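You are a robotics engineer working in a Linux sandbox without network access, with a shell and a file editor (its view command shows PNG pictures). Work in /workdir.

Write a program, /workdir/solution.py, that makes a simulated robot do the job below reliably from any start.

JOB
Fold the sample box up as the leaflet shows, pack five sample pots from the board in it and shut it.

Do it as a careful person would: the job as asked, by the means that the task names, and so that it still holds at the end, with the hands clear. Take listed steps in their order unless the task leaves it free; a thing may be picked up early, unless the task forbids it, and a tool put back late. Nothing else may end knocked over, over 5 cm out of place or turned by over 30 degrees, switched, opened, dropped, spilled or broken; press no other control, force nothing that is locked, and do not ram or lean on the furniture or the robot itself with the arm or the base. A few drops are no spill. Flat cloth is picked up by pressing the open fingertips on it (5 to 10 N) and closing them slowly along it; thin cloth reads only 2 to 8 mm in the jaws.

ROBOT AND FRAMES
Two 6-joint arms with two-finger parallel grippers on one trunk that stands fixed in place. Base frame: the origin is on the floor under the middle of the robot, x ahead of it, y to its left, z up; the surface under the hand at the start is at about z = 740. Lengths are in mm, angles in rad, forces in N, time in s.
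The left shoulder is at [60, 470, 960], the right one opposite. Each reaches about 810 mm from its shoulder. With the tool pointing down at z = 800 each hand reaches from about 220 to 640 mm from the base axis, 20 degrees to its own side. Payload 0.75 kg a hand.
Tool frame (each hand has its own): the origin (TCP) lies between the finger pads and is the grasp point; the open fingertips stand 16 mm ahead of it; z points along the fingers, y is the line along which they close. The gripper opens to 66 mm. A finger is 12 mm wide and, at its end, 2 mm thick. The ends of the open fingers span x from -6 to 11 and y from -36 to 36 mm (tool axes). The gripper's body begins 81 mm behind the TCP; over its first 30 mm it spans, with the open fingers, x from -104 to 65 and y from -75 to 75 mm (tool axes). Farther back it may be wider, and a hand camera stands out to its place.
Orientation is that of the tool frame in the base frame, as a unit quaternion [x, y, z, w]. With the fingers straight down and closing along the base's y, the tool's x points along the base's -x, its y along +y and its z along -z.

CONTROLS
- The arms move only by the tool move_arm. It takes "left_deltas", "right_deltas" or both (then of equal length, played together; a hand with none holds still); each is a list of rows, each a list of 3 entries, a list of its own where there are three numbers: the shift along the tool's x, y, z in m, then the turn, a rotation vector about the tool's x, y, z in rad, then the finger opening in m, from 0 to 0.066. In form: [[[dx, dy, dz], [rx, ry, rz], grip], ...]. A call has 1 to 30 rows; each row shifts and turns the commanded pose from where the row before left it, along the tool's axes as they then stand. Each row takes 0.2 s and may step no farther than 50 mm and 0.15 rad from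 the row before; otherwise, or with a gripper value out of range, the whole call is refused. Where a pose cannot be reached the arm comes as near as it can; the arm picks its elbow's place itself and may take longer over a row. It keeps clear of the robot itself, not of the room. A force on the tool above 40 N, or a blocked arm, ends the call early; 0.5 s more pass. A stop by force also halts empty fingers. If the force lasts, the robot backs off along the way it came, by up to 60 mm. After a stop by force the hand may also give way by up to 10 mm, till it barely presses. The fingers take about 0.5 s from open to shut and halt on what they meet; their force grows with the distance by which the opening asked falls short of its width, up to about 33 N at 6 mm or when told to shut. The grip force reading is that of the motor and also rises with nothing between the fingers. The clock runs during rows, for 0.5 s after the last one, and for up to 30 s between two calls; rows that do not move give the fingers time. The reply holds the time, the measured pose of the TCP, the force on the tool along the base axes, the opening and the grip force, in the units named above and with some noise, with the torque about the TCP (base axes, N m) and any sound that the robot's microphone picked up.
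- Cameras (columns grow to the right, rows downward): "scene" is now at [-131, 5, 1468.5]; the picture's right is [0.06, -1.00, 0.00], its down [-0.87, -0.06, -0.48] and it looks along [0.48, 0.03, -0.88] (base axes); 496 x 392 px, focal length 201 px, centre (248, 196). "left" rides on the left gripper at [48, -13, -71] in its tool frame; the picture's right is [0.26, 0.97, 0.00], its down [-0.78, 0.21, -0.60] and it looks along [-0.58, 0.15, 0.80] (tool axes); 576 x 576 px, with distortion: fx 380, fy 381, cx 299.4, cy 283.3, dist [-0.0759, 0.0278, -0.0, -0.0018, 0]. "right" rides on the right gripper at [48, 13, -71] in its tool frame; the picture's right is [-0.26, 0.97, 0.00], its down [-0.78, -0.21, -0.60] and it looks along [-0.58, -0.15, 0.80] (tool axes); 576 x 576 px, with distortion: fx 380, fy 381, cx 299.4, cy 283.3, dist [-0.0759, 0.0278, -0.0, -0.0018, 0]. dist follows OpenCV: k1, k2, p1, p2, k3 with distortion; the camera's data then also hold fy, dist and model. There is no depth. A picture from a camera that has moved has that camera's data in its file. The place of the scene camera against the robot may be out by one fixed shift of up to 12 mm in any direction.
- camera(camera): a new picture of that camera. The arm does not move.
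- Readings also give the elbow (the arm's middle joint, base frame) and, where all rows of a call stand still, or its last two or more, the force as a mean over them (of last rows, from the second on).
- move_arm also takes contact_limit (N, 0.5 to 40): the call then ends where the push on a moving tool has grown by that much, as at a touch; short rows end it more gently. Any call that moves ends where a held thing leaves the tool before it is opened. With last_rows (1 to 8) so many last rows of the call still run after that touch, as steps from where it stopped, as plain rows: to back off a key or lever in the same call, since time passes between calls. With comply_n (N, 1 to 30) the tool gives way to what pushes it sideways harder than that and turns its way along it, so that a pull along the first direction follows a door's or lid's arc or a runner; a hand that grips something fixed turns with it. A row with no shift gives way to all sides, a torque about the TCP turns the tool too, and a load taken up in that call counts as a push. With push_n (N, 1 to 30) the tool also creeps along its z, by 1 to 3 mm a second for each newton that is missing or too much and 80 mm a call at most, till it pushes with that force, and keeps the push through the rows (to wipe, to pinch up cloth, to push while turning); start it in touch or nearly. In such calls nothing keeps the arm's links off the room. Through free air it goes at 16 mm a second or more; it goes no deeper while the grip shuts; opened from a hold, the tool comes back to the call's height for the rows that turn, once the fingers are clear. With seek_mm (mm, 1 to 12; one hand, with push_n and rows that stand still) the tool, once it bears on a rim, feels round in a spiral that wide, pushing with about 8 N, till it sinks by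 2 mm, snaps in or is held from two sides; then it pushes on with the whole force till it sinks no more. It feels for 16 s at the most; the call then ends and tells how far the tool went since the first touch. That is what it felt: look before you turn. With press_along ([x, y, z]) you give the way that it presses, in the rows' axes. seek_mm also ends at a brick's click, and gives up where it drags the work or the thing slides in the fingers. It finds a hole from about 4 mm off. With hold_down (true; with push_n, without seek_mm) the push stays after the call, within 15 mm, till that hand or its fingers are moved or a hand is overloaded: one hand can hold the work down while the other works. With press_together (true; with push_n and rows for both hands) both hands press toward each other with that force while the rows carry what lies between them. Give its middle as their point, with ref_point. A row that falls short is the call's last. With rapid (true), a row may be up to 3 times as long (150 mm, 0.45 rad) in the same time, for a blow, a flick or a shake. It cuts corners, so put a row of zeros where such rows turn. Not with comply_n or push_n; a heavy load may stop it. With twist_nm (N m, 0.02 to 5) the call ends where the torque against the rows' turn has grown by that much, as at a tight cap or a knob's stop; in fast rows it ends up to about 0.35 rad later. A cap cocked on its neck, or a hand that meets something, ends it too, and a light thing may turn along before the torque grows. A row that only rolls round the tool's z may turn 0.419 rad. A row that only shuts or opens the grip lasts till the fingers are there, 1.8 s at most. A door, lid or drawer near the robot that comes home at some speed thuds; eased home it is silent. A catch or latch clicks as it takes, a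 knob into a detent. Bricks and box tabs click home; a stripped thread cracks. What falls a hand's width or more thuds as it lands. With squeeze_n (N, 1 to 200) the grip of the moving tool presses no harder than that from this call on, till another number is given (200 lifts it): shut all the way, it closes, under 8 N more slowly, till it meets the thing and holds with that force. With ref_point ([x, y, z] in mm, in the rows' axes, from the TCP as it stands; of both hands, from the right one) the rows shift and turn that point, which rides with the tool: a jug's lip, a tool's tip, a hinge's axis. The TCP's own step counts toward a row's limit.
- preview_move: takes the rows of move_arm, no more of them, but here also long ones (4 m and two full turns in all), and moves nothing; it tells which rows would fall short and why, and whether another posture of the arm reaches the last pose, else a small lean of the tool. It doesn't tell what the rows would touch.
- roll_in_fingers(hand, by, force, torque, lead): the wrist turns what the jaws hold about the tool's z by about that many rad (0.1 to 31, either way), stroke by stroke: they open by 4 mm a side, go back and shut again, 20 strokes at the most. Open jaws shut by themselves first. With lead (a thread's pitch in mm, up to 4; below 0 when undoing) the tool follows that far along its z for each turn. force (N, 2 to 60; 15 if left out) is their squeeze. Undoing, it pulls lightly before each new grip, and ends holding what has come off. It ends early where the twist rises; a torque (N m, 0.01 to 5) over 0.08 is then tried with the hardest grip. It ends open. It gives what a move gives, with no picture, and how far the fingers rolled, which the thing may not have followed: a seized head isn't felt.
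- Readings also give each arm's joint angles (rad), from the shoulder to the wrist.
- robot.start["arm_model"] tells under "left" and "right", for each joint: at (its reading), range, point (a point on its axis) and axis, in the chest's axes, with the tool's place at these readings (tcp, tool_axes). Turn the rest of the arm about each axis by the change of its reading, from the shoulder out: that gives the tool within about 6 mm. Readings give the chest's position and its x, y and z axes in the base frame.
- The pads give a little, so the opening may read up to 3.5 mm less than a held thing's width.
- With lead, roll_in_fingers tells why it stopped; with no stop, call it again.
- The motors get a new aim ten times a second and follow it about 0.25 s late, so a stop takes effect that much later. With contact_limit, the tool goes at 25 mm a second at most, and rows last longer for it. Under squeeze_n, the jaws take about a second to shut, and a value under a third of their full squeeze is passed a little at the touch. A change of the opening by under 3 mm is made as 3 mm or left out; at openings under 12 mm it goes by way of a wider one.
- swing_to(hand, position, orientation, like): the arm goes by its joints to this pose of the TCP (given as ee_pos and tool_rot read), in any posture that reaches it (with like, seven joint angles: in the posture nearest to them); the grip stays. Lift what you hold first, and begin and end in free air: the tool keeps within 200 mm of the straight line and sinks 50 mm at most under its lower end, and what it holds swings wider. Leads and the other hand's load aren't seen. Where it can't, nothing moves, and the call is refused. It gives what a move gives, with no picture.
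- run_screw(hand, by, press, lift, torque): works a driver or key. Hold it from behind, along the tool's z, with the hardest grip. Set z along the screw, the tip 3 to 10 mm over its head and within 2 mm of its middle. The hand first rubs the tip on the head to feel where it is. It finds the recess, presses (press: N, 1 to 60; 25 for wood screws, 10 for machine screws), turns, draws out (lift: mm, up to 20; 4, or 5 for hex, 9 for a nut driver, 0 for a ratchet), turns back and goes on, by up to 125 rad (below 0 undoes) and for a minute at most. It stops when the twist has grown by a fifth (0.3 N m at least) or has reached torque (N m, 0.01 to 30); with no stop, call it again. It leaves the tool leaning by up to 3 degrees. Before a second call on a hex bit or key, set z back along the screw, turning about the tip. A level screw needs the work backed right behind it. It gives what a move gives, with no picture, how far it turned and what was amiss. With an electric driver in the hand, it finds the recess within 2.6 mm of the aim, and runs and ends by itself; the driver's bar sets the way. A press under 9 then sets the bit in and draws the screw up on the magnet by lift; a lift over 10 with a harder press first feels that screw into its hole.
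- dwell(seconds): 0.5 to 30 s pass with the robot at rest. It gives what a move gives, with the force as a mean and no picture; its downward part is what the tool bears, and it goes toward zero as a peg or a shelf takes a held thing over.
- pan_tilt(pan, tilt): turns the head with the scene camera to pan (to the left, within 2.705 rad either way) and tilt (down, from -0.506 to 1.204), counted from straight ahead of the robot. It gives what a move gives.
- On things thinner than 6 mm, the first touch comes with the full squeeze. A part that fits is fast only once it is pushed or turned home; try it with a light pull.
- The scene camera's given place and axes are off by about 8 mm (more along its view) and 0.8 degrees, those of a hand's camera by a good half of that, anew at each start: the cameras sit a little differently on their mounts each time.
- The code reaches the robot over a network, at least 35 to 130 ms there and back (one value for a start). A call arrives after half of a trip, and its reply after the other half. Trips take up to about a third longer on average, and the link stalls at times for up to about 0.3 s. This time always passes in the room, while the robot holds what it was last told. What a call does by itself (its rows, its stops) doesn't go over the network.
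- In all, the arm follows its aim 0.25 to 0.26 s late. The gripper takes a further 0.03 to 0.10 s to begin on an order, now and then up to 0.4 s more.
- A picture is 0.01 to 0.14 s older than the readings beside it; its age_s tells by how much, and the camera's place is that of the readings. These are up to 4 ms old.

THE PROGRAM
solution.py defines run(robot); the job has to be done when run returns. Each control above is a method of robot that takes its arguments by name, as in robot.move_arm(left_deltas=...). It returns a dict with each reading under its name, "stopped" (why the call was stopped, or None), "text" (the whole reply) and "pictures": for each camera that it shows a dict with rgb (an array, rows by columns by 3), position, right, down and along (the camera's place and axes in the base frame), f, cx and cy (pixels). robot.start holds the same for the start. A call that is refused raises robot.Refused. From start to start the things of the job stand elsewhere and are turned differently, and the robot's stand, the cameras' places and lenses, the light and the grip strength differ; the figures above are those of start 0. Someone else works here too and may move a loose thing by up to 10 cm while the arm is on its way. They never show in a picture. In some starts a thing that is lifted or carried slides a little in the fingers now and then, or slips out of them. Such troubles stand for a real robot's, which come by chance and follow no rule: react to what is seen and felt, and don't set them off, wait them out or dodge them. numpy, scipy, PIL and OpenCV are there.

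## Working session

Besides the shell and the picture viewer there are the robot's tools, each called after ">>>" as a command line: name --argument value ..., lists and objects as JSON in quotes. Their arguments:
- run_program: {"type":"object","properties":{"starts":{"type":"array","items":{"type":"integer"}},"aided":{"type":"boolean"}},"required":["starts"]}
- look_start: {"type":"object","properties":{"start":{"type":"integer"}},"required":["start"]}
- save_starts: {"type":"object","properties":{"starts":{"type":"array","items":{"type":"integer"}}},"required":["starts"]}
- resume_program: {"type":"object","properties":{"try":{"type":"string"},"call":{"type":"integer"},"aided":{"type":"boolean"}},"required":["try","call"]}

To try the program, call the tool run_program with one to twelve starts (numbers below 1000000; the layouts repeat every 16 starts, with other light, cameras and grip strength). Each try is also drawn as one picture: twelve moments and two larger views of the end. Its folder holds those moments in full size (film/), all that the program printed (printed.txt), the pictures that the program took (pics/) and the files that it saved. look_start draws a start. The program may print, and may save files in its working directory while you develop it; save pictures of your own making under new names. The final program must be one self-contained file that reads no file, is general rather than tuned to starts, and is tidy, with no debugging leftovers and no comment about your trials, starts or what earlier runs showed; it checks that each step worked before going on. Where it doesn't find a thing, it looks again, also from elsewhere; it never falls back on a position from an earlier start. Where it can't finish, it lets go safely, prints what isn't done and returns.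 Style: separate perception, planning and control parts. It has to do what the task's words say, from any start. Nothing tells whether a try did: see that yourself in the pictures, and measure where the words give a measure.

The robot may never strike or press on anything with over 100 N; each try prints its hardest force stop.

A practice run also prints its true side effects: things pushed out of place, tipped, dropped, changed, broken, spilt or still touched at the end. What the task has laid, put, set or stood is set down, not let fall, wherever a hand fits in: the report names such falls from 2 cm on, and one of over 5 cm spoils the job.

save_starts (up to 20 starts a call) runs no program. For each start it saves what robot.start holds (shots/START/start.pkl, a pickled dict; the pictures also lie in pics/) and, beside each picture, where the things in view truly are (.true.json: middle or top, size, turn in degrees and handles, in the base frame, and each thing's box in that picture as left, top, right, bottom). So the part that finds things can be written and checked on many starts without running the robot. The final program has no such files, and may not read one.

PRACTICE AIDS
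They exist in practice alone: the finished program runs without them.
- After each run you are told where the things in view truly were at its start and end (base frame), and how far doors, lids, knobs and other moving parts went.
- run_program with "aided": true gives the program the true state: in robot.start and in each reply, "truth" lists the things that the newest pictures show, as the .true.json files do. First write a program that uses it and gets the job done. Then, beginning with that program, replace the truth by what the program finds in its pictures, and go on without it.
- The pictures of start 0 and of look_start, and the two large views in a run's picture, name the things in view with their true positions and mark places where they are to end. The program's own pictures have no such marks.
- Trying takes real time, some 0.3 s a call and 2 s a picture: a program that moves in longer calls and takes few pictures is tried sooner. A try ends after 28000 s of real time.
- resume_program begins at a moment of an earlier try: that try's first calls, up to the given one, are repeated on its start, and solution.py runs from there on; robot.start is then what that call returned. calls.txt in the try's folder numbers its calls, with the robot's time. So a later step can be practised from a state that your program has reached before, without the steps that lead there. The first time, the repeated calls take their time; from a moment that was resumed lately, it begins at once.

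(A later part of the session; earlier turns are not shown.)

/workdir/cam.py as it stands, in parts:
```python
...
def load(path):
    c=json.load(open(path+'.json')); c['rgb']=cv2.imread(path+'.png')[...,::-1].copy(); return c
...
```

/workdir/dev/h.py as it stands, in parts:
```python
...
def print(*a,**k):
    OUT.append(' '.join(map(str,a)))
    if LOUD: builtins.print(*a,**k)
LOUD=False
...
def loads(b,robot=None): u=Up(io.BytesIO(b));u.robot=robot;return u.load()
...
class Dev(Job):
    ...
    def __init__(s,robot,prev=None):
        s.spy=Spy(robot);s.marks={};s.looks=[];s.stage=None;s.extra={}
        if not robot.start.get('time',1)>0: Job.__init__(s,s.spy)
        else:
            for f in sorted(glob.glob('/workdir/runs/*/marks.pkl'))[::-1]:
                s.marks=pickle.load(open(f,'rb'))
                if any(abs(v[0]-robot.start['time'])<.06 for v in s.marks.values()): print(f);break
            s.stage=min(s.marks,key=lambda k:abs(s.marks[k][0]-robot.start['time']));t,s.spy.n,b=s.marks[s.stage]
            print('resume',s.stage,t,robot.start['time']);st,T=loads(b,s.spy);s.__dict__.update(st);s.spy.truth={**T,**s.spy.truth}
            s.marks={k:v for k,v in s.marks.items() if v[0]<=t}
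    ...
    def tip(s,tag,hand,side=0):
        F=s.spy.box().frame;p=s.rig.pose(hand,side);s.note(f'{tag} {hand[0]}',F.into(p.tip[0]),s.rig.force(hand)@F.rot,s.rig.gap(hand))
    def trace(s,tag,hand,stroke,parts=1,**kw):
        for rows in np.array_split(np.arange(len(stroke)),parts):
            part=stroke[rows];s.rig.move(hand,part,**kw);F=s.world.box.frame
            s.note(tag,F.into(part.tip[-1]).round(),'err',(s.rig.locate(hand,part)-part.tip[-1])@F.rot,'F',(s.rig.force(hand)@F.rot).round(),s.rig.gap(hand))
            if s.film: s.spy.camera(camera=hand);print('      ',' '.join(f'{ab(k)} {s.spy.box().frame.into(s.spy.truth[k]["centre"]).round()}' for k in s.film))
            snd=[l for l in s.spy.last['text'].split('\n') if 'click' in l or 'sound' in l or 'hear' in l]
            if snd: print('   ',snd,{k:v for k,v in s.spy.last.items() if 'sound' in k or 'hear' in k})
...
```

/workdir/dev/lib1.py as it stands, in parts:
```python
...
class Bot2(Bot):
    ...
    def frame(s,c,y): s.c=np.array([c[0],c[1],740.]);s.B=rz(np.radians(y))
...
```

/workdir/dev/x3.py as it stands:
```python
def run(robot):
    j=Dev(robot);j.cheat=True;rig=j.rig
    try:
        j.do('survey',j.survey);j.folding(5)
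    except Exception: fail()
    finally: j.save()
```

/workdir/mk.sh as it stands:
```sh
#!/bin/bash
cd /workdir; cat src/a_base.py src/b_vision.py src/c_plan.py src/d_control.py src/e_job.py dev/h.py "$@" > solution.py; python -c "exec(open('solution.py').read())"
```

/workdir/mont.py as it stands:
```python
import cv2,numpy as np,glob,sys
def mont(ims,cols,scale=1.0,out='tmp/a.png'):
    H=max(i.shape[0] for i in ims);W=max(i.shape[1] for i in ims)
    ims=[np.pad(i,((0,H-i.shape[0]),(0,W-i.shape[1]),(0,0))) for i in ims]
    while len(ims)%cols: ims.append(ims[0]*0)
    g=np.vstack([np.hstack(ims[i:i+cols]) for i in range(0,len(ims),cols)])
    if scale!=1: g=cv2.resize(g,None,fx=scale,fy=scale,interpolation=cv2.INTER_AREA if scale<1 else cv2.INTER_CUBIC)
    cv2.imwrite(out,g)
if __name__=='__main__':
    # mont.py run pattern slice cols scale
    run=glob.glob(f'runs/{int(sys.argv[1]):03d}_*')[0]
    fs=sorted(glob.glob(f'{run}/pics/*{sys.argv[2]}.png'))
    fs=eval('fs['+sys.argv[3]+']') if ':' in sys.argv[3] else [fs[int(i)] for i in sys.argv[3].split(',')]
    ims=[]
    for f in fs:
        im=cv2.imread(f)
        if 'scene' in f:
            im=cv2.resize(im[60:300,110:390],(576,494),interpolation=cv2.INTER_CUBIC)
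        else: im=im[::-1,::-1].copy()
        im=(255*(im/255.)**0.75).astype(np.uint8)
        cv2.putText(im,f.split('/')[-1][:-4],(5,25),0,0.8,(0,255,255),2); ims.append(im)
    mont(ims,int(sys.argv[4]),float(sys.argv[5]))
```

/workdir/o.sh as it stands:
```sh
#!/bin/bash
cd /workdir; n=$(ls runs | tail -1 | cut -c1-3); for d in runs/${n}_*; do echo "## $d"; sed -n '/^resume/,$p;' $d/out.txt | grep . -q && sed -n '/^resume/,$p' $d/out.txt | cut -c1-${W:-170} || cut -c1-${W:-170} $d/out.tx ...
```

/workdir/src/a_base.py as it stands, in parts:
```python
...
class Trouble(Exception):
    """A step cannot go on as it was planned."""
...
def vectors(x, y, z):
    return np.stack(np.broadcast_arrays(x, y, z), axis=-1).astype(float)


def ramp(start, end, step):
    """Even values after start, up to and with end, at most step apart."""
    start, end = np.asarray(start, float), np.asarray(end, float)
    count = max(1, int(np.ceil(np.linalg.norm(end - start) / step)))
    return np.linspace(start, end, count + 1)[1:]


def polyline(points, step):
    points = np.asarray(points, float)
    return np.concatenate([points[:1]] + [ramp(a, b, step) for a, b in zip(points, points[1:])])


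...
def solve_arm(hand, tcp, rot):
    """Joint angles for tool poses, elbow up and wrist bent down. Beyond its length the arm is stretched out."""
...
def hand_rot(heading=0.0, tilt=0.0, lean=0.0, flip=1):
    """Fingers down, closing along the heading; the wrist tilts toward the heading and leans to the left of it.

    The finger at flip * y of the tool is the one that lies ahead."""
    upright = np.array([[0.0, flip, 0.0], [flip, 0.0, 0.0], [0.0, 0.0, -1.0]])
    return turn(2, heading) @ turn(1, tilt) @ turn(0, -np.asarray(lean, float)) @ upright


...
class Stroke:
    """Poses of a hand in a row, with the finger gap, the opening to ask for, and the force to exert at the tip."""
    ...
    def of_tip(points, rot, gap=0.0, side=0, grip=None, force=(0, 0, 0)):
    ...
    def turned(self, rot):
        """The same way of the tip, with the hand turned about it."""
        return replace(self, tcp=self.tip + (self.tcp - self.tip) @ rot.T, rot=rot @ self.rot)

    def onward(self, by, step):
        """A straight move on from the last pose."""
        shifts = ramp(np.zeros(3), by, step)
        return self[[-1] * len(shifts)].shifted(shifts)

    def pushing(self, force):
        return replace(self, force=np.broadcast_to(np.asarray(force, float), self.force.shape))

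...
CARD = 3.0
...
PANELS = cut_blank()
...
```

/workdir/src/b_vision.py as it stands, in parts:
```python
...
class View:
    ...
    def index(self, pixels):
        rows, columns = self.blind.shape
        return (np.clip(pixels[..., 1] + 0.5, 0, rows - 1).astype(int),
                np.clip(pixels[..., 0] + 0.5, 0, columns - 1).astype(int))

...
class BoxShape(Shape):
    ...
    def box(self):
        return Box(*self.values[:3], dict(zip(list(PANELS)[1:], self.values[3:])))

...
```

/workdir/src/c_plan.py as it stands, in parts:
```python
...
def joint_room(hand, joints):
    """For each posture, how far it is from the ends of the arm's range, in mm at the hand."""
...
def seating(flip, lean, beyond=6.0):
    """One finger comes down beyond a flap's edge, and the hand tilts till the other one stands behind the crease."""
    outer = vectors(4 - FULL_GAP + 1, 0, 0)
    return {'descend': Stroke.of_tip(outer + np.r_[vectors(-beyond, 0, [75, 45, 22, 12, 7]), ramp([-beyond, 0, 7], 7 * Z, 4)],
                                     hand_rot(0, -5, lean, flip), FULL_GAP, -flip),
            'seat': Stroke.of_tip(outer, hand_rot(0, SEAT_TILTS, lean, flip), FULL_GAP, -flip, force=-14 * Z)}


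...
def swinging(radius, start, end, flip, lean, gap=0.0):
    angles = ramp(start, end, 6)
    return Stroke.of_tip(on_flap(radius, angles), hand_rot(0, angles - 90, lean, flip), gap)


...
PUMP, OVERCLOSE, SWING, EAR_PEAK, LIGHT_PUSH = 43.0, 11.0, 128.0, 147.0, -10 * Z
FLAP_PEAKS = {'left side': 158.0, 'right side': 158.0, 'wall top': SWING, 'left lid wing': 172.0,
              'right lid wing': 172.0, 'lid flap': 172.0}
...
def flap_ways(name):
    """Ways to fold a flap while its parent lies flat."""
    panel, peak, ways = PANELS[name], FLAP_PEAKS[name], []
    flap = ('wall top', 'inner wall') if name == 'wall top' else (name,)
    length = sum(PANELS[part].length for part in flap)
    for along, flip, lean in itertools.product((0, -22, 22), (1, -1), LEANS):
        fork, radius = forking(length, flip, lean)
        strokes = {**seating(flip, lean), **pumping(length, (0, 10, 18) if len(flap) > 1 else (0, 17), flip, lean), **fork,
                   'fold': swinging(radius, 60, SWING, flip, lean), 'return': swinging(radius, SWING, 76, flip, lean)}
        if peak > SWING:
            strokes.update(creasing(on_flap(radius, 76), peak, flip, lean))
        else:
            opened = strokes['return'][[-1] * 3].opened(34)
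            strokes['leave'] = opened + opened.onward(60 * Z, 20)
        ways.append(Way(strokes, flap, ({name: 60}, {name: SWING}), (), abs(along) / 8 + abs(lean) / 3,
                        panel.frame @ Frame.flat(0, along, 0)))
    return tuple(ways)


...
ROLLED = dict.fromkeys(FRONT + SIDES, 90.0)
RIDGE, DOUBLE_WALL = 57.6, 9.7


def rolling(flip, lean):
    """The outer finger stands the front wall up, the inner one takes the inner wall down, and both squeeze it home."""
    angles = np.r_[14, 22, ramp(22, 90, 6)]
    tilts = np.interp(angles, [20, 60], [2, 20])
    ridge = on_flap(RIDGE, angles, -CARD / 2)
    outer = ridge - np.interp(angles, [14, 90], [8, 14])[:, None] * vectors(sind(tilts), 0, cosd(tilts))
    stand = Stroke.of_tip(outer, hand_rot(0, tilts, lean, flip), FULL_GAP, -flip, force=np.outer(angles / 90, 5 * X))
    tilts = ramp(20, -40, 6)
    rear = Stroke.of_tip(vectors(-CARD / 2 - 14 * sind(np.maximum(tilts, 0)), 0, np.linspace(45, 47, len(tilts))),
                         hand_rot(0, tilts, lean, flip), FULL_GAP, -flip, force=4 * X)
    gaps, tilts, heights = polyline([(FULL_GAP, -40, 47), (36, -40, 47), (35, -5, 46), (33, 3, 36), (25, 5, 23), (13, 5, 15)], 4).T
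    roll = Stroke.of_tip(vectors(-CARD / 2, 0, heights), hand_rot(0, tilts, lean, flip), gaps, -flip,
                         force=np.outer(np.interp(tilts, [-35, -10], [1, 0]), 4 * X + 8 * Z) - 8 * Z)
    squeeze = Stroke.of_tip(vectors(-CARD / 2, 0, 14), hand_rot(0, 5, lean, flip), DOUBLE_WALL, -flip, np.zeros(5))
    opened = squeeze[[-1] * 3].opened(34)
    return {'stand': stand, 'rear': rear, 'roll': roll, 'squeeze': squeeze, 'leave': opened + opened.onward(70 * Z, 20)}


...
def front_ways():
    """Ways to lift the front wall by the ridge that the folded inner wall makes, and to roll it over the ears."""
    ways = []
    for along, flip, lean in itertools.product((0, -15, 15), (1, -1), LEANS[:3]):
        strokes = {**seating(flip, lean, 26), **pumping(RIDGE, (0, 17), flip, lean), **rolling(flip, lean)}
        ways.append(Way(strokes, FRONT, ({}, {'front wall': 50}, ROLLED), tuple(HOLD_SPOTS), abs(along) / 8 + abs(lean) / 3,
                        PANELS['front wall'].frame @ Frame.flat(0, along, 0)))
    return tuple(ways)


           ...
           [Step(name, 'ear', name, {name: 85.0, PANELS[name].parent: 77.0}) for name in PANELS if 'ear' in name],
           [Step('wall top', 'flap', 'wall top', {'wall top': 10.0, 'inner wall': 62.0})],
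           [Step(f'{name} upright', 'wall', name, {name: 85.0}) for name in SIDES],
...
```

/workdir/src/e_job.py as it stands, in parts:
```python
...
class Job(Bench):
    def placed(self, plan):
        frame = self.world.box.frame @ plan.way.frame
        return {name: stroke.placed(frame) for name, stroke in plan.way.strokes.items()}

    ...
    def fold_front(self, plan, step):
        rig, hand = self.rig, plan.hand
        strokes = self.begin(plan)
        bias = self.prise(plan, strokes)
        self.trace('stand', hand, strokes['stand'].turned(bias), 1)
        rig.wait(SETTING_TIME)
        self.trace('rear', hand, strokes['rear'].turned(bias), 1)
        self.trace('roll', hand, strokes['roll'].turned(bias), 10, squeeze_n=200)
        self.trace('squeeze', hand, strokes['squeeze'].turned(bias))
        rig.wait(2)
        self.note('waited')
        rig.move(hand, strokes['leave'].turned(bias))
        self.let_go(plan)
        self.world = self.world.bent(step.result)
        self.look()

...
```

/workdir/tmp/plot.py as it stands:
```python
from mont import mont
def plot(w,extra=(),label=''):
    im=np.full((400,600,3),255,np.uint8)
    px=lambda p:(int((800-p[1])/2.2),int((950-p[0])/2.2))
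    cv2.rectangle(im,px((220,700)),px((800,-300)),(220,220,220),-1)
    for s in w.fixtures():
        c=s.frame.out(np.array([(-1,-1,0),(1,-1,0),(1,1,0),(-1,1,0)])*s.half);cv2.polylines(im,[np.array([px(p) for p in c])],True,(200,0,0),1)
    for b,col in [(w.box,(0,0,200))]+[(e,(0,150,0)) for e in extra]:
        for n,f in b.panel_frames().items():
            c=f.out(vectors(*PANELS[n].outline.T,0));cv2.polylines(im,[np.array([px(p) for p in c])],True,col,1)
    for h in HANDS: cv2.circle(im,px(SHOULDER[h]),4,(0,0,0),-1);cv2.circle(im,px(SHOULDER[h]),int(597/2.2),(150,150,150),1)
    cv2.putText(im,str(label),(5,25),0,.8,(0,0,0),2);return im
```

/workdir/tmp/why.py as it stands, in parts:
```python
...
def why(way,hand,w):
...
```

```bash
cd /workdir; X="fit" ./o.sh
```

```text
## runs/051_start7
resume before inner wall 513.0 513.0
  plan wall top left 11 6.75
   seat -1.5 | 461,333,-168 RS:80 RFE:84 RBE:83 LS:76 LFE:84 LBE:87
   rock 55.0 50.6 43.4 | 461,333,-168 WT:24 IW:20
   rock 50.6 48.6 42.1 | 461,334,-168 IW:35
   rock 47.7 44.8 40.2 | 461,334,-168 WT:18 IW:49
   shut 1.9 | 464,334,-167 FW:4 WT:17 IW:39
   swung | 463,327,-167 WT:22 IW:104
== wall top call 220 t 581 462,329,-168 FW:1 WT:10 IW:60
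  plan left side upright left 20 0.0
   held 1.9 | 459,328,-167 LS:79
== left side upright call 229 t 602 459,329,-166 LS:86
  plan right side upright left 20 0.0
   held 1.9 | 455,329,-166 
== right side upright call 238 t 624 458,326,-166 RS:85
Traceback (most recent call last):
  File "solution.py", line 1964, in folding
    n=s.spy.n;plan,step=s.next_step(agenda,any(f'before {st.name}' in s.marks for st in agenda[0]))
                        ~~~~~~~~~~~^^^^^^^^^^^^^^^^^^^^^^^^^^^^^^^^^^^^^^^^^^^^^^^^^^^^^^^^^^^^^^^^
  File "solution.py", line 1869, in next_step
    self.move_box(agenda)
    ~~~~~~~~~~~~~^^^^^^^^
  File "solution.py", line 1854, in move_box
    raise Trouble('there is no place on the table where the next step can be done')
<run_path>.Trouble: there is no place on the table where the next step can be done
```

```bash
cd /workdir; cat tmp/why.py | head -30; cat tmp/p3.py; cat mm.py | head -20
```

```text
exec(open("tmp/p1.py").read().rsplit("if __name__",1)[0]);exec(open('tmp/plot.py').read())
def why(way,hand,w):
    path=way.outline.placed(w.box.frame);q=solve_arm(hand,path.tcp,path.rot);balls=Arm(hand,q).balls(way.outline.gap)
    print(' joint',joint_room(hand,q).min().round(),'rim',round(min(99,rim_room(w,way.stages))),'jump',np.abs(np.diff(q,axis=0)).max().round(1),'edge',np.round(min(-TABLE.distance(path.tip[path.tip[:,2]<745]),default=99)))
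    names=['plinth','board']+(['sheet','plate'] if w.leaflet is not None else [])+['pot']*len(w.pots)
    for st in way.stages:
        ww=w.bent(st);S=list(zip(names,ww.fixtures()))+[('packed',s) for s in ww.contents()]+list(ww.box.raised_solids().items());o=[]
        for n,s in S:
            c=s.distance(balls)-BALL_RADII;c=np.where(ON_FINGER,np.inf if n in way.touching else 3*(c-FINGER_MARGIN),c-BODY_MARGIN)
            if c.min()<8: i,k=np.unravel_index(c.argmin(),c.shape);o.append(f'{n} {c.min():.0f} row{i} ball{HAND_BALLS[k,:3].astype(int) if k<len(HAND_BALLS) else "fore"}')
        print('  ',{k[:7]:v for k,v in st.items()},'table',np.where(ON_FINGER,np.inf,balls[...,2]-743-BALL_RADII-BODY_MARGIN).min().round(),o)
    if way.held_on: print('  hold',plan_hold(OTHER[hand],w,way,balls)[1])
exec(open('tmp/p1.py').read().split("if __name__")[0])
def simulate(s,verbose=True):
    w=world(s);todo=[list(g) for g in FOLDING];out=[];t0=time.time();moved=False
    while todo:
        plans=[(choose(st.ways,w,AMPLE-5),st) for st in todo[0]]
        ok=[(p,st) for p,st in plans if p and (p.merit>=GOOD_ROOM or moved)]
        if ok:
            p,st=max(ok,key=lambda e:e[0].merit);w=w.bent(st.result);todo[0].remove(st);moved=False
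            out.append(f"{''.join(x[0] for x in st.name.split()).upper()}{p.hand[0]}{p.merit:.0f}")
            if not todo[0]: todo.pop(0)
            continue
        if moved: out.append('STUCK');break
        path=plan_station(w,todo);moved=True
        if path is None: out.append('NOSTATION '+todo[0][0].name);break
        legs=''
        while len(path)>1:
            p,part=plan_slide(w,path)
            if not p: legs+='X';break
            legs+=p.hand[0];w=w.at(part[-1]);path=path[len(part)-1:]
        out.append(f"->({w.box.x:.0f},{w.box.y:.0f},{wrap(w.box.yaw):.0f}){legs}")
    print(s,' '.join(out),f'{time.time()-t0:.0f}s',flush=True)
if __name__=='__main__':
    for s in eval(sys.argv[1]): simulate(s)
import cv2,numpy as np,glob,sys
from mont import mont
# mm.py folder slice cols scale : all pictures of a run, in order
run=glob.glob(f'runs/{sys.argv[1]}*')[0]
fs=sorted(glob.glob(f'{run}/pics/*.png'))
fs=eval('fs['+sys.argv[2]+']') if ':' in sys.argv[2] else [fs[int(i)] for i in sys.argv[2].split(',')]
ims=[]
for f in fs:
    im=cv2.imread(f)
    if 'scene' not in f: im=im[::-1,::-1].copy()
    im=(255*(im/255.)**0.8).astype(np.uint8)
    cv2.putText(im,f.split('/')[-1][:-4],(5,25),0,0.8,(0,255,255),2); ims.append(im)
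mont(ims,int(sys.argv[3]),float(sys.argv[4]))
```

```bash
cd /workdir; cat tmp/p1.py; cat tmp/plot.py | head -30; cat > tmp/w1.py <<'E'
exec(open('tmp/why.py').read())
def mark(run,name):
    m=pickle.load(open(f'/workdir/runs/{run}/marks.pkl','rb'));return loads(m[name][2])[0]
def rows(way,hand,w):
    F=w.box.frame@way.frame
    for n,s in way.strokes.items():
        p=s.placed(F);q=solve_arm(hand,p.tcp,p.rot);jr=joint_room(hand,q);i=jr.argmin()
        print('   ',n,round(jr.min()),i,np.round(q[i],2).tolist())
E
cat > tmp/w2.py <<'E'
exec(open('tmp/w1.py').read());LOUD=True
w=mark('051_start7','right side upright')['world']
for way in front_ways()[:6:3]:
    why(way,'left',w);rows(way,'left',w)
E
python tmp/w2.py
```

```text
import sys,time,pickle,glob,os;sys.path.insert(0,'.')
exec(open('src/a_base.py').read()+open('src/b_vision.py').read()+open('src/c_plan.py').read())
np.set_printoptions(precision=1,suppress=True,linewidth=220)
LAY={0:((409,206,-19),(406,-205,165),(708,427,-76)),1:((315,136,-98),(330,-199,145),(676,545,-96)),2:((295,114,-119),(416,-249,178),(566,495,-96)),3:((341,211,-88),(363,-107,33),(662,630,-77)),4:((350,170,-4),(315,-234,143),(640,505,-81)),5:((301,221,27),(315,-125,27),(699,527,-90)),6:((370,232,-65),(452,-57,191),(797,637,-88)),7:((404,277,-96),(434,-72,242),(731,660,-104)),8:((294,197,-63),(433,-136,-59),(639,567,-77)),9:((344,172,-68),(388,-141,200),(719,583,-94)),10:((326,103,-29),(395,-186,-57),(667,433,-78)),11:((327,128,-80),(329,-161,64),(562,531,-85)),12:((336,204,-102),(472,-112,147),(714,558,-84)),13:((304,292,-96),(328,-103,153),(552,618,-98)),14:((338,290,-123),(374,-125,-82),(632,615,-95)),15:((381,261,-51),(479,-145,147),(760,600,-85))}
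def world(s):
    b,bo,lf=LAY[s];F=on_table(bo)
    return World(Box(*b),np.array(bo,float),np.array(lf,float),[F.out([x,y,9]) for x,y in ((-40,-85),(-40,0),(-40,85),(40,43),(40,-43))])
if __name__=='__main__':
  t=time.time();flap_ways('left side');print(time.time()-t)
  for s in LAY:
    w=world(s);t=time.time();o=[]
    for n in ('left side','right side'):
        p=choose(flap_ways(n),w);o.append(p and (p.hand,round(p.merit),p.way.cost))
    print(s,o,round(time.time()-t,2))
from mont import mont
def plot(w,extra=(),label=''):
    im=np.full((400,600,3),255,np.uint8)
    px=lambda p:(int((800-p[1])/2.2),int((950-p[0])/2.2))
    cv2.rectangle(im,px((220,700)),px((800,-300)),(220,220,220),-1)
    for s in w.fixtures():
        c=s.frame.out(np.array([(-1,-1,0),(1,-1,0),(1,1,0),(-1,1,0)])*s.half);cv2.polylines(im,[np.array([px(p) for p in c])],True,(200,0,0),1)
    for b,col in [(w.box,(0,0,200))]+[(e,(0,150,0)) for e in extra]:
        for n,f in b.panel_frames().items():
            c=f.out(vectors(*PANELS[n].outline.T,0));cv2.polylines(im,[np.array([px(p) for p in c])],True,col,1)
    for h in HANDS: cv2.circle(im,px(SHOULDER[h]),4,(0,0,0),-1);cv2.circle(im,px(SHOULDER[h]),int(597/2.2),(150,150,150),1)
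    cv2.putText(im,str(label),(5,25),0,.8,(0,0,0),2);return imTraceback (most recent call last):
  File "/workdir/tmp/w2.py", line 2, in <module>
    w=mark('051_start7','right side upright')['world']
      ~~~~^^^^^^^^^^^^^^^^^^^^^^^^^^^^^^^^^^^
  File "<string>", line 3, in mark
NameError: name 'loads' is not defined. Did you mean: 'locals'?
```

```bash
cd /workdir; sed -i '1s|.*|import sys,time,pickle,glob,os;sys.path.insert(0,".")|; 2s|.*|exec("".join(open(f).read() for f in sorted(glob.glob("src/*.py"))+["dev/h.py"]));LOUD=True|' tmp/p1.py; python tmp/w2.py
```

```text
 joint -9.0 rim 53 jump 5.7 edge 97.0
   {} table 34.0 []
   {'front w': 50} table 34.0 ['inner wall -8 row8 ball[ 32  13 -84]']
   {'front w': 90.0, 'wall to': 90.0, 'inner w': 90.0, 'left fr': 90.0, 'right f': 90.0, 'left si': 90.0, 'right s': 90.0} table 34.0 []
  hold 19.53092129509278
    descend -10 4 [0.0, 0.43, 2.09, -0.15, 0.61, 3.01]
    seat 4 0 [-0.07, 0.46, 2.06, -0.15, 0.59, 2.94]
    pinch 0 21 0 [-0.09, 0.47, 2.05, -0.08, 0.61, 2.86]
    rock 0 46 0 [-0.13, 0.47, 2.03, 0.03, 0.65, 2.74]
    ease 0 50 10 [-0.13, 0.47, 2.03, 0.05, 0.66, 2.71]
    pinch 1 27 0 [-0.1, 0.47, 2.05, -0.05, 0.61, 2.83]
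    rock 1 52 0 [-0.14, 0.47, 2.02, 0.05, 0.66, 2.71]
    ease 1 50 10 [-0.13, 0.47, 2.03, 0.05, 0.66, 2.71]
    stand 53 0 [-0.15, 0.47, 2.02, 0.05, 0.66, 2.7]
    rear -24 5 [-0.11, 0.35, 2.03, -0.41, 0.7, 3.08]
    roll -32 14 [-0.07, 0.35, 2.06, -0.44, 0.69, -3.13]
    squeeze 80 0 [-0.24, 0.49, 1.95, 0.11, 0.75, 2.57]
    leave 74 6 [-0.24, 0.33, 1.92, 0.1, 0.94, 2.59]
 joint 54.0 rim 53 jump 1.0 edge 97.0
   {} table 34.0 []
   {'front w': 50} table 34.0 ['inner wall -8 row8 ball[ 32 -13 -84]']
   {'front w': 90.0, 'wall to': 90.0, 'inner w': 90.0, 'left fr': 90.0, 'right f': 90.0, 'left si': 90.0, 'right s': 90.0} table 34.0 []
  hold 19.53092129509278
    descend 56 4 [0.01, 0.44, 2.06, -0.15, 0.62, -0.13]
    seat 54 0 [-0.06, 0.47, 2.03, -0.14, 0.61, -0.2]
    pinch 0 57 0 [-0.08, 0.48, 2.02, -0.07, 0.62, -0.28]
    rock 0 64 0 [-0.12, 0.49, 2.0, 0.03, 0.66, -0.4]
    ease 0 66 10 [-0.12, 0.49, 2.0, 0.05, 0.67, -0.42]
    pinch 1 58 0 [-0.09, 0.48, 2.02, -0.05, 0.63, -0.3]
    rock 1 67 0 [-0.13, 0.49, 1.99, 0.05, 0.67, -0.43]
    ease 1 66 10 [-0.12, 0.49, 2.0, 0.05, 0.67, -0.42]
    stand 68 0 [-0.14, 0.49, 1.99, 0.05, 0.68, -0.43]
    rear 74 5 [-0.1, 0.37, 2.0, -0.41, 0.71, -0.06]
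    roll 72 14 [-0.06, 0.37, 2.02, -0.44, 0.7, 0.01]
    squeeze 85 0 [-0.23, 0.5, 1.92, 0.11, 0.76, -0.56]
    leave 85 0 [-0.23, 0.5, 1.92, 0.11, 0.76, -0.56]
```

```bash
cd /workdir; sed -i "s/({}, {'front wall': 50}, ROLLED)/({}, {'front wall': 50, 'inner wall': 82}, ROLLED)/" src/c_plan.py; python tmp/w2.py | grep -v "^    [a-z]"; ./mk.sh dev/x3.py
```

```text
 joint -9.0 rim 53 jump 5.7 edge 97.0
   {} table 34.0 []
   {'front w': 50, 'inner w': 82} table 34.0 ['inner wall 5 row8 ball[  9  21 -85]']
   {'front w': 90.0, 'wall to': 90.0, 'inner w': 90.0, 'left fr': 90.0, 'right f': 90.0, 'left si': 90.0, 'right s': 90.0} table 34.0 []
  hold 19.53092129509278
 joint 54.0 rim 53 jump 1.0 edge 97.0
   {} table 34.0 []
   {'front w': 50, 'inner w': 82} table 34.0 ['inner wall 5 row8 ball[ -9 -21 -85]']
   {'front w': 90.0, 'wall to': 90.0, 'inner w': 90.0, 'left fr': 90.0, 'right f': 90.0, 'left si': 90.0, 'right s': 90.0} table 34.0 []
  hold 19.53092129509278
```

>>> resume_program --try "051_start7" --call 238 --aided true

```text
start 7: the program ran to its end; ended at 676 s after 26 calls; force stops 0; side effects: none; picture: runs/052_start7/film.png
truly, at the start (base frame, mm): sample box middle [404.0, 277.0, 741.0], turned -96.0 degrees; sample pot middle [378.0, 3.0, 761.0], turned -148.0 degrees; sample box inside top [405.0, 277.0, 743.0], turned -96.0 degrees; sample pot middle [453.0, -127.0, 761.0], turned -97.0 degrees; sample pot middle [453.0, -37.0, 761.0], turned -114.0 degrees; sample pot middle [528.0, -77.0, 761.0], turned -80.0 degrees; sample pot middle [378.0, -87.0, 761.0], turned -131.0 degrees; sample box front wall middle [305.0, 288.0, 741.0], turned to -0.0 degrees (shut 90.0, open 0.0); sample box wall top middle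 [278.0, 291.0, 741.0], turned to -0.0 degrees (shut 90.0, open 0.0); sample box right side middle [389.0, 151.0, 741.0], turned to 0.0 degrees (shut 90.0, open 0.0); sample box inner wall middle [251.0, 294.0, 741.0], turned to -0.0 degrees (shut 90.0, open 0.0); sample box right front ear middle [290.0, 163.0, 741.0], turned to -0.0 degrees (shut 90.0, open 0.0); sample box back wall middle [502.0, 266.0, 741.0], turned to -0.0 degrees (shut 90.0, open 0.0); sample box left side middle [418.0, 402.0, 741.0], turned to 0.0 degrees (shut 90.0, open 0.0); sample box left front ear middle [318.0, 413.0, 741.0], turned to -0.0 degrees (shut 90.0, open 0.0); sample box right back ear middle [487.0, 140.0, 741.0], turned to 0.0 degrees (shut 90.0, open 0.0)
truly, at the end (base frame, mm): sample box middle [458.0, 326.0, 742.0], turned -166.0 degrees; sample pot middle [378.0, 3.0, 761.0], turned -148.0 degrees; sample box inside top [459.0, 324.0, 743.0], turned -166.0 degrees; sample pot middle [453.0, -127.0, 761.0], turned -97.0 degrees; sample pot middle [453.0, -37.0, 761.0], turned -114.0 degrees; sample pot middle [528.0, -77.0, 761.0], turned -80.0 degrees; sample pot middle [378.0, -87.0, 761.0], turned -131.0 degrees; sample box inner wall middle [425.0, 460.0, 765.0], turned to 59.7 degrees (shut 90.0, open 0.0); sample box wall top middle [428.0, 449.0, 742.0], turned to 10.3 degrees (shut 90.0, open 0.0); sample box right front ear middle [368.0, 379.0, 768.0], turned to 84.3 degrees (shut 90.0, open 0.0); sample box front wall middle [434.0, 422.0, 742.0], turned to 0.0 degrees (shut 90.0, open 0.0); sample box left front ear middle [513.0, 415.0, 768.0], turned to 84.1 degrees (shut 90.0, open 0.0); sample box right side middle [358.0, 301.0, 766.0], turned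 to 85.3 degrees (shut 90.0, open 0.0); sample box left side middle [559.0, 351.0, 766.0], turned to 85.8 degrees (shut 90.0, open 0.0); sample box right back ear middle [402.0, 236.0, 768.0], turned to 82.9 degrees (shut 90.0, open 0.0); sample box left back ear middle [549.0, 274.0, 768.0], turned to 86.6 degrees (shut 90.0, open 0.0)
truly, parts that move: sample box front wall turns from 90 (shut) to 0 (open) degrees: -0 at the start, -0.1 to 3.6 on the way, 0 at the end; sample box wall top turns from 90 (shut) to 0 (open) degrees: -0 at the start, -0 to 25.1 on the way, 10.3 at the end; sample box right side turns from 90 (shut) to 0 (open) degrees: 0 at the start, 0 to 85.3 on the way, 85.3 at the end; sample box inner wall turns from 90 (shut) to 0 (open) degrees: -0 at the start, -0 to 104 on the way, 59.7 at the end; sample box right front ear turns from 90 (shut) to 0 (open) degrees: -0 at the start, -0 to 84.4 on the way, 84.3 at the end; sample box back wall turns from 90 (shut) to 0 (open) degrees: -0 at the start, -0.1 to -0 on the way, -0.1 at the end; sample box left side turns from 90 (shut) to 0 (open) degrees: 0 at the start, 0 to 85.9 on the way, 85.8 at the end; sample box left front ear turns from 90 (shut) to 0 (open) degrees: -0 at the start, -0 to 84.2 on the way, 84.1 at the end
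Traceback (most recent call last): | File "solution.py", line 1771, in fold_flap | File "solution.py", line 1746, in prise | File "solution.py", line 1622, in press | <run_path>.Trouble: the left hand did not come to press where it should
```

```bash
cd /workdir; ./o.sh
```

```text
## runs/052_start7
resume left side 173.8 624.5
   station [ 423.  183. -154.] | 458,326,-166 RS:85 RFE:84 RBE:83 WT:10 IW:60 LS:86 LFE:84 LBE:87
   fit 69 l 0 0.14 [ -35.1 -189.3   67.1] RS:-3
   held 0.0 | 458,326,-166 
   fit 76 l 54 0.29 [  5.8 -79.7  -5.4] WT:+5 IW:+5
   SHORT 77 left hand out of reach, approached as far as the arm can: row 3 (row 3: joint 5 at its end (1 is at the shoulder); short by 36.0 mm and 0.087 rad)
   fit 79 s 250 0.90 [22.  -6.6 -0.2] 
   SHORT 80 left hand out of reach, approached as far as the arm can: row 1 (row 1: joint 5 at its end (1 is at the shoulder); short by 17.0 mm and 0.105 rad)
   fit 83 l 54 0.54 [14.8 -9.9 -2.7] RBE:-3
   SHORT 84 left hand out of reach, approached as far as the arm can: row 9 (row 9: joint 5 at its end (1 is at the shoulder); short by 19.0 mm and 0.122 rad)
   fit 86 l 54 0.69 [  7.  -20.4  -2.4] RS:-3 RBE:+3
== before right side call 86 t 665 458,326,-166 
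  plan right side left 4 0.0
   SHORT 87 left hand out of reach, approached as far as the arm can: row 8 (row 8: joint 5 at its end (1 is at the shoulder); short by 7.0 mm and 0.035 rad)
   fit 90 l 0 0.58 [ -8.1 -10.5  -3.3] WT:+7 IW:+7
Traceback (most recent call last):
  File "solution.py", line 1771, in fold_flap
    bias = self.prise(plan, strokes)
  File "solution.py", line 1746, in prise
    rig.press(hand, seat[0], 14)
    ~~~~~~~~~^^^^^^^^^^^^^^^^^^^
  File "solution.py", line 1622, in press
    raise Trouble(f'the {hand} hand did not come to press where it should')
<run_path>.Trouble: the left hand did not come to press where it should
```

```bash
cd /workdir; rm -rf runs/052_start7/marks.pkl; sed -i "s/{'front wall': 50, 'inner wall': 82}/{'front wall': 35, 'inner wall': 85}/" src/c_plan.py; python - <<'E'
p='dev/h.py';s=open(p).read()
s=s.replace("<.06 for v in s.marks.values()): print(f);break\n","<.35 for v in s.marks.values()): print(f);break\n            else: raise Trouble('no mark')\n");open(p,'w').write(s)
E
./mk.sh dev/x3.py
```

```text
(no output)
```

>>> resume_program --try "051_start7" --call 238 --aided true

```text
start 7: the program ran to its end; ended at 738 s after 53 calls; force stops 0; side effects: none; picture: runs/053_start7/film.png
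truly, at the start (base frame, mm): sample box middle [404.0, 277.0, 741.0], turned -96.0 degrees; sample pot middle [378.0, 3.0, 761.0], turned -148.0 degrees; sample box inside top [405.0, 277.0, 743.0], turned -96.0 degrees; sample pot middle [453.0, -127.0, 761.0], turned -97.0 degrees; sample pot middle [453.0, -37.0, 761.0], turned -114.0 degrees; sample pot middle [528.0, -77.0, 761.0], turned -80.0 degrees; sample pot middle [378.0, -87.0, 761.0], turned -131.0 degrees; sample box front wall middle [305.0, 288.0, 741.0], turned to -0.0 degrees (shut 90.0, open 0.0); sample box wall top middle [278.0, 291.0, 741.0], turned to -0.0 degrees (shut 90.0, open 0.0); sample box right side middle [389.0, 151.0, 741.0], turned to 0.0 degrees (shut 90.0, open 0.0); sample box inner wall middle [251.0, 294.0, 741.0], turned to -0.0 degrees (shut 90.0, open 0.0); sample box right front ear middle [290.0, 163.0, 741.0], turned to -0.0 degrees (shut 90.0, open 0.0); sample box back wall middle [502.0, 266.0, 741.0], turned to -0.0 degrees (shut 90.0, open 0.0); sample box left side middle [418.0, 402.0, 741.0], turned to 0.0 degrees (shut 90.0, open 0.0); sample box left front ear middle [318.0, 413.0, 741.0], turned to -0.0 degrees (shut 90.0, open 0.0); sample box right back ear middle [487.0, 140.0, 741.0], turned to 0.0 degrees (shut 90.0, open 0.0)
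truly, at the end (base frame, mm): sample box middle [471.0, 344.0, 742.0], turned -166.0 degrees; sample pot middle [378.0, 3.0, 761.0], turned -148.0 degrees; sample box inside top [471.0, 343.0, 743.0], turned -166.0 degrees; sample pot middle [453.0, -127.0, 761.0], turned -97.0 degrees; sample pot middle [453.0, -37.0, 761.0], turned -114.0 degrees; sample pot middle [528.0, -77.0, 761.0], turned -80.0 degrees; sample pot middle [378.0, -87.0, 761.0], turned -131.0 degrees; sample box inner wall middle [450.0, 425.0, 797.0], turned to 70.5 degrees (shut 90.0, open 0.0); sample box wall top middle [445.0, 446.0, 784.0], turned to 31.4 degrees (shut 90.0, open 0.0); sample box left front ear middle [525.0, 434.0, 768.0], turned to 84.7 degrees (shut 90.0, open 0.0); sample box front wall middle [449.0, 431.0, 761.0], turned to 52.2 degrees (shut 90.0, open 0.0); sample box left side middle [571.0, 370.0, 766.0], turned to 85.9 degrees (shut 90.0, open 0.0); sample box right side middle [370.0, 319.0, 766.0], turned to 85.2 degrees (shut 90.0, open 0.0); sample box left back ear middle [562.0, 293.0, 768.0], turned to 86.6 degrees (shut 90.0, open 0.0); sample box right back ear middle [415.0, 254.0, 768.0], turned to 82.9 degrees (shut 90.0, open 0.0); sample box back wall middle [495.0, 249.0, 742.0], turned to -0.0 degrees (shut 90.0, open 0.0)
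truly, parts that move: sample box front wall turns from 90 (shut) to 0 (open) degrees: -0 at the start, -0 to 90.8 on the way, 52.2 at the end; sample box wall top turns from 90 (shut) to 0 (open) degrees: -0 at the start, -0 to 58.7 on the way, 31.4 at the end; sample box right side turns from 90 (shut) to 0 (open) degrees: 0 at the start, 0 to 87.8 on the way, 85.2 at the end; sample box inner wall turns from 90 (shut) to 0 (open) degrees: -0 at the start, -0 to 124.6 on the way, 70.5 at the end; sample box right front ear turns from 90 (shut) to 0 (open) degrees: -0 at the start, -0 to 93.9 on the way, 85.2 at the end; sample box back wall turns from 90 (shut) to 0 (open) degrees: -0 at the start, -0.1 to 0.1 on the way, -0 at the end; sample box left side turns from 90 (shut) to 0 (open) degrees: 0 at the start, 0 to 87.8 on the way, 85.9 at the end; sample box left front ear turns from 90 (shut) to 0 (open) degrees: -0 at the start, -0 to 94.2 on the way, 84.7 at the end
```

```bash
cd /workdir; ./o.sh
```

```text
## runs/053_start7
resume right side upright 624.4 624.5
   station [ 468.6  345.1 -165.4] | 458,326,-166 RS:85 RFE:84 RBE:83 WT:10 IW:60 LS:86 LFE:84 LBE:87
   fit 242 l 0 0.81 [-1.6  2.8  0.6] 
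   held 1.9 | 456,325,-166 LS:80
   fit 249 l 54 0.88 [-4.9  5.4  0.3] 
== before front wall call 249 t 651 468,344,-165 LS:86
  plan front wall left 7 0.0
   fit 252 l 0 0.75 [-4.1  2.3  0.1] LFE:-3
   seat -2.5 | 468,345,-165 IW:66
   rock 63.0 54.1 48.7 | 468,345,-165 FW:40 WT:18 IW:74
   rock 50.9 49.6 45.6 | 469,345,-165 FW:58 WT:15 IW:62
   stand [ -0. -80.  46.] err [ 1.5  1.2 -1.1] F [ 3. -7.  3.] 65.9 | 469,345,-165 RFE:91 FW:91 WT:10 IW:60 LFE:91
   rear [ -0. -76.  47.] err [ 0.7  0.7 -1.3] F [-2. -3.  2.] 65.9 | 470,345,-165 
   roll [ -0. -76.  47.] err [ 1.9  1.  -1.6] F [-0. -3.  2.] 58.9 | 470,345,-166 
   roll [ -0. -76.  47.] err [ 2.1  1.7 -1.5] F [-1. -4.  3.] 47.7 | 471,345,-166 LS:84 LFE:92
   roll [ -0. -76.  47.] err [ 1.7  1.8 -1.4] F [-1. -2.  3.] 36.2 | 472,345,-166 RFE:94 IW:64 LFE:94
   roll [ -0. -76.  47.] err [ 3.1  0.2 -3. ] F [-0. -3. -2.] 35.8 | 472,345,-166 RFE:92 WT:13 IW:73 LFE:92
   roll [ -0. -76.  46.] err [ 2.7 -0.6 -3. ] F [ 0. -0.  0.] 35.8 | 472,345,-166 WT:15 IW:84
   roll [ -0. -76.  46.] err [ 2.7 -1.6 -5.5] F [ 3. -2.  3.] 35.8 | 472,345,-166 RFE:90 WT:18 IW:98 LFE:90
   roll [ -0. -76.  38.] err [ 2.8 -1.5 -4.1] F [ 3. -1.  6.] 33.0 | 472,345,-166 WT:20 IW:111
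   roll [ -0. -76.  30.] err [ 1.4 -0.4 -0.5] F [ 4. -4. 14.] 29.8 | 472,345,-166 WT:26 IW:115
   roll [ -0. -76.  21.] err [ 0.1 -1.1  0.5] F [ 2. -4. 17.] 23.0 | 472,345,-166 WT:40 IW:117 LS:86
   roll [ -0. -76.  15.] err [-0.5 -2.2 -0.6] F [ 1. -2. 14.] 10.9 | 472,345,-166 RS:87 WT:52 IW:125
   squeeze [ -0. -76.  14.] err [-0.4 -1.3 -0.6] F [-1. -0. 10.] 8.6 | 472,345,-166 WT:58 IW:121
   waited | 472,345,-166 
   fit 291 l 54 0.88 [-5.1  7.4  0.8] WT:+3 IW:+5
== front wall call 291 t 738 471,344,-166 RS:85 RFE:85 FW:52 WT:31 IW:70 LFE:85
```

```bash
cd /workdir; python - <<'E'
p='src/c_plan.py';s=open(p).read()
s=s.replace("'wall top': SWING,","'wall top': 95.0,")
s=s.replace("""'fold': swinging(radius, 60, SWING, flip, lean), 'return': swinging(radius, SWING, 76, flip, lean)}""","""'fold': swinging(radius, 60, swing, flip, lean), 'return': swinging(radius, swing, 76 if peak > swing else 60, flip, lean)}""")
s=s.replace("    length = sum(PANELS[part].length for part in flap)\n","    length, swing = sum(PANELS[part].length for part in flap), min(peak, SWING)\n")
s=s.replace("({name: 60}, {name: SWING})","({name: 60}, {name: swing})")
s=s.replace("{'wall top': 10.0, 'inner wall': 62.0}","{'wall top': 10.0, 'inner wall': 42.0}")
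s=s.replace("seating(flip, lean, 26)","seating(flip, lean, 33)")
old=s[s.index("    tilts = ramp(20, -40, 6)"):s.index("    opened = squeeze[[-1] * 3]")]
new='''    tips, tilts, gaps, pushes = np.split(polyline(ROLL_PATH, 5), [2, 3, 4], axis=1)
    roll = Stroke.of_tip(vectors(tips[:, 0], 0, tips[:, 1]), hand_rot(0, tilts[:, 0], lean, flip), gaps[:, 0], flip,
                         force=vectors(pushes[:, 0], 0, pushes[:, 1]))
    back = stand[:3:-2].pushing(0)
    clear = back + back[-1].onward(vectors(-15, 0, 85), 15)
    over = Stroke.of_tip(vectors(-62, 0, [125, 115, 100, 80, 64]), hand_rot(0, [4, -4, -12, -18, -22], lean, flip), [50, 30, 23, 23, 23], flip)
    squeeze = Stroke.of_tip(vectors(-CARD / 2, 0, 16), hand_rot(0, 4, lean, flip), DOUBLE_WALL, -flip, np.zeros(5))
'''
s=s.replace(old,new)
s=s.replace("return {'stand': stand, 'rear': rear, 'roll': roll,","return {'stand': stand, 'rear': clear + over + roll[0].onward(roll.tip[0] * 0, 1), 'roll': roll,")
s=s.replace(" + roll[0].onward(roll.tip[0] * 0, 1)","")
s=s.replace("RIDGE, DOUBLE_WALL = 57.6, 9.7","""RIDGE, DOUBLE_WALL = 57.6, 9.7
# The inner fingertip's way in the roll: distance and height from the front wall's foot, tilt, gap, push inward and upward.
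ROLL_PATH = [(-62, 64, -22, 23, 0, 0), (-20, 65, -22, 23, 2, 0), (6, 64, -22, 23, 5, -4), (13.5, 57, -22, 23, 6, -9),
             (18.5, 48, -22, 22, 2, -10), (19, 39, -10, 21, 0, -9), (16, 29, 0, 17.5, 0, -7), (10, 17, 4, 11.5, 0, -5)]""")
open(p,'w').write(s)
p='src/e_job.py';s=open(p).read()
s=s.replace("self.trace('roll', hand, strokes['roll'].turned(bias), 10, squeeze_n=200)","self.trace('push', hand, strokes['roll'][:13].turned(bias), 1, squeeze_n=200)\n        self.trace('roll', hand, strokes['roll'][13:].turned(bias), 10)")
open(p,'w').write(s)
E
./mk.sh dev/x3.py; python tmp/w2.py | tail -19
```

```text
    leave 70 6 [-0.23, 0.32, 1.92, 0.08, 0.94, 2.61]
 joint 54.0 rim 50 jump 1.0 edge 97.0
   {} table 34.0 []
   {'front w': 35, 'inner w': 85} table 34.0 ['inner wall 7 row8 ball[ 52 -13 -84]']
   {'front w': 90.0, 'wall to': 90.0, 'inner w': 90.0, 'left fr': 90.0, 'right f': 90.0, 'left si': 90.0, 'right s': 90.0} table 34.0 []
  hold 19.53092129509278
    descend 56 4 [0.03, 0.44, 2.07, -0.15, 0.62, -0.11]
    seat 54 0 [-0.06, 0.47, 2.03, -0.14, 0.61, -0.2]
    pinch 0 57 0 [-0.08, 0.48, 2.02, -0.07, 0.62, -0.28]
    rock 0 64 0 [-0.12, 0.49, 2.0, 0.03, 0.66, -0.4]
    ease 0 66 10 [-0.12, 0.49, 2.0, 0.05, 0.67, -0.42]
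    pinch 1 58 0 [-0.09, 0.48, 2.02, -0.05, 0.63, -0.3]
    rock 1 67 0 [-0.13, 0.49, 1.99, 0.05, 0.67, -0.43]
    ease 1 66 10 [-0.12, 0.49, 2.0, 0.05, 0.67, -0.42]
    stand 68 0 [-0.14, 0.49, 1.99, 0.05, 0.68, -0.43]
    rear 90 15 [0.23, 0.32, 2.1, -0.55, 0.79, 0.39]
    roll 67 23 [-0.05, 0.39, 2.03, -0.43, 0.68, 0.03]
    squeeze 83 0 [-0.22, 0.49, 1.93, 0.09, 0.76, -0.54]
    leave 83 0 [-0.22, 0.49, 1.93, 0.09, 0.76, -0.54]
```

>>> resume_program --try "048_start7" --call 187 --aided true

```text
start 7: the program ran to its end; ended at 585 s after 35 calls; force stops 0; side effects: sample box front is still touched; sample box roll is still touched; picture: runs/054_start7/film.png
truly, at the start (base frame, mm): sample box middle [404.0, 277.0, 741.0], turned -96.0 degrees; sample pot middle [378.0, 3.0, 761.0], turned -148.0 degrees; sample box inside top [405.0, 277.0, 743.0], turned -96.0 degrees; sample pot middle [453.0, -127.0, 761.0], turned -97.0 degrees; sample pot middle [453.0, -37.0, 761.0], turned -114.0 degrees; sample pot middle [528.0, -77.0, 761.0], turned -80.0 degrees; sample pot middle [378.0, -87.0, 761.0], turned -131.0 degrees; sample box front wall middle [305.0, 288.0, 741.0], turned to -0.0 degrees (shut 90.0, open 0.0); sample box wall top middle [278.0, 291.0, 741.0], turned to -0.0 degrees (shut 90.0, open 0.0); sample box right side middle [389.0, 151.0, 741.0], turned to 0.0 degrees (shut 90.0, open 0.0); sample box inner wall middle [251.0, 294.0, 741.0], turned to -0.0 degrees (shut 90.0, open 0.0); sample box right front ear middle [290.0, 163.0, 741.0], turned to -0.0 degrees (shut 90.0, open 0.0); sample box back wall middle [502.0, 266.0, 741.0], turned to -0.0 degrees (shut 90.0, open 0.0); sample box left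 side middle [418.0, 402.0, 741.0], turned to 0.0 degrees (shut 90.0, open 0.0); sample box left front ear middle [318.0, 413.0, 741.0], turned to -0.0 degrees (shut 90.0, open 0.0); sample box right back ear middle [487.0, 140.0, 741.0], turned to 0.0 degrees (shut 90.0, open 0.0)
truly, at the end (base frame, mm): sample box middle [462.0, 336.0, 742.0], turned -168.0 degrees; sample pot middle [378.0, 3.0, 761.0], turned -148.0 degrees; sample box inside top [462.0, 334.0, 743.0], turned -168.0 degrees; sample pot middle [453.0, -127.0, 761.0], turned -97.0 degrees; sample pot middle [453.0, -37.0, 761.0], turned -114.0 degrees; sample pot middle [528.0, -77.0, 761.0], turned -80.0 degrees; sample pot middle [378.0, -87.0, 761.0], turned -131.0 degrees; sample box inner wall middle [430.0, 481.0, 758.0], turned to 34.7 degrees (shut 90.0, open 0.0); sample box wall top middle [435.0, 460.0, 742.0], turned to 5.5 degrees (shut 90.0, open 0.0); sample box front wall middle [441.0, 432.0, 742.0], turned to -0.1 degrees (shut 90.0, open 0.0); sample box right front ear middle [371.0, 391.0, 771.0], turned to 84.4 degrees (shut 90.0, open 0.0); sample box left front ear middle [523.0, 425.0, 772.0], turned to 84.2 degrees (shut 90.0, open 0.0); sample box right side middle [359.0, 313.0, 766.0], turned to 80.2 degrees (shut 90.0, open 0.0); sample box left side middle [567.0, 359.0, 765.0], turned to 76.2 degrees (shut 90.0, open 0.0); sample box right back ear middle [401.0, 247.0, 770.0], turned to 83.0 degrees (shut 90.0, open 0.0); sample box back wall middle [483.0, 239.0, 742.0], turned to 0.0 degrees (shut 90.0, open 0.0)
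truly, parts that move: sample box front wall turns from 90 (shut) to 0 (open) degrees: -0 at the start, -0.9 to -0 on the way, -0.1 at the end; sample box wall top turns from 90 (shut) to 0 (open) degrees: -0 at the start, -0 to 18.4 on the way, 5.5 at the end; sample box right side turns from 90 (shut) to 0 (open) degrees: 0 at the start, 0 to 80.2 on the way, 80.2 at the end; sample box inner wall turns from 90 (shut) to 0 (open) degrees: -0 at the start, -0.3 to 63.9 on the way, 34.7 at the end; sample box right front ear turns from 90 (shut) to 0 (open) degrees: -0 at the start, -0 to 84.4 on the way, 84.4 at the end; sample box back wall turns from 90 (shut) to 0 (open) degrees: -0 at the start, -0 to -0 on the way, 0 at the end; sample box left side turns from 90 (shut) to 0 (open) degrees: 0 at the start, 0 to 76.2 on the way, 76.2 at the end; sample box left front ear turns from 90 (shut) to 0 (open) degrees: -0 at the start, -0 to 84.2 on the way, 84.2 at the end
Traceback (most recent call last): | File "solution.py", line 1943, in do | File "solution.py", line 1774, in fold_flap | File "solution.py", line 1769, in prise | <run_path>.Trouble: the edge keeps slipping off the finger
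```

```bash
cd /workdir; X="fit\|held\|plan" ./o.sh
```

```text
## runs/054_start7
resume before inner wall 513.0 513.0
   seat -2.0 | 461,333,-168 RS:80 RFE:84 RBE:83 LS:76 LFE:84 LBE:87
   rock 60.2 44.5 43.4 | 460,335,-168 
   rock 53.4 50.6 43.4 | 460,336,-168 WT:18 IW:26
   rock 50.6 48.3 42.1 | 461,336,-168 WT:14 IW:44
   rock 46.7 41.9 40.2 | 461,336,-168 WT:12 IW:58
   rock 43.2 40.6 40.2 | 461,336,-168 IW:62
   rock 42.2 39.7 40.2 | 462,336,-168 IW:64
Traceback (most recent call last):
  File "solution.py", line 1943, in do
    f(*a);s.mark(name)
    ~^^^^
  File "solution.py", line 1774, in fold_flap
  File "solution.py", line 1769, in prise
    raise Trouble('the edge keeps slipping off the finger')
<run_path>.Trouble: the edge keeps slipping off the finger
```

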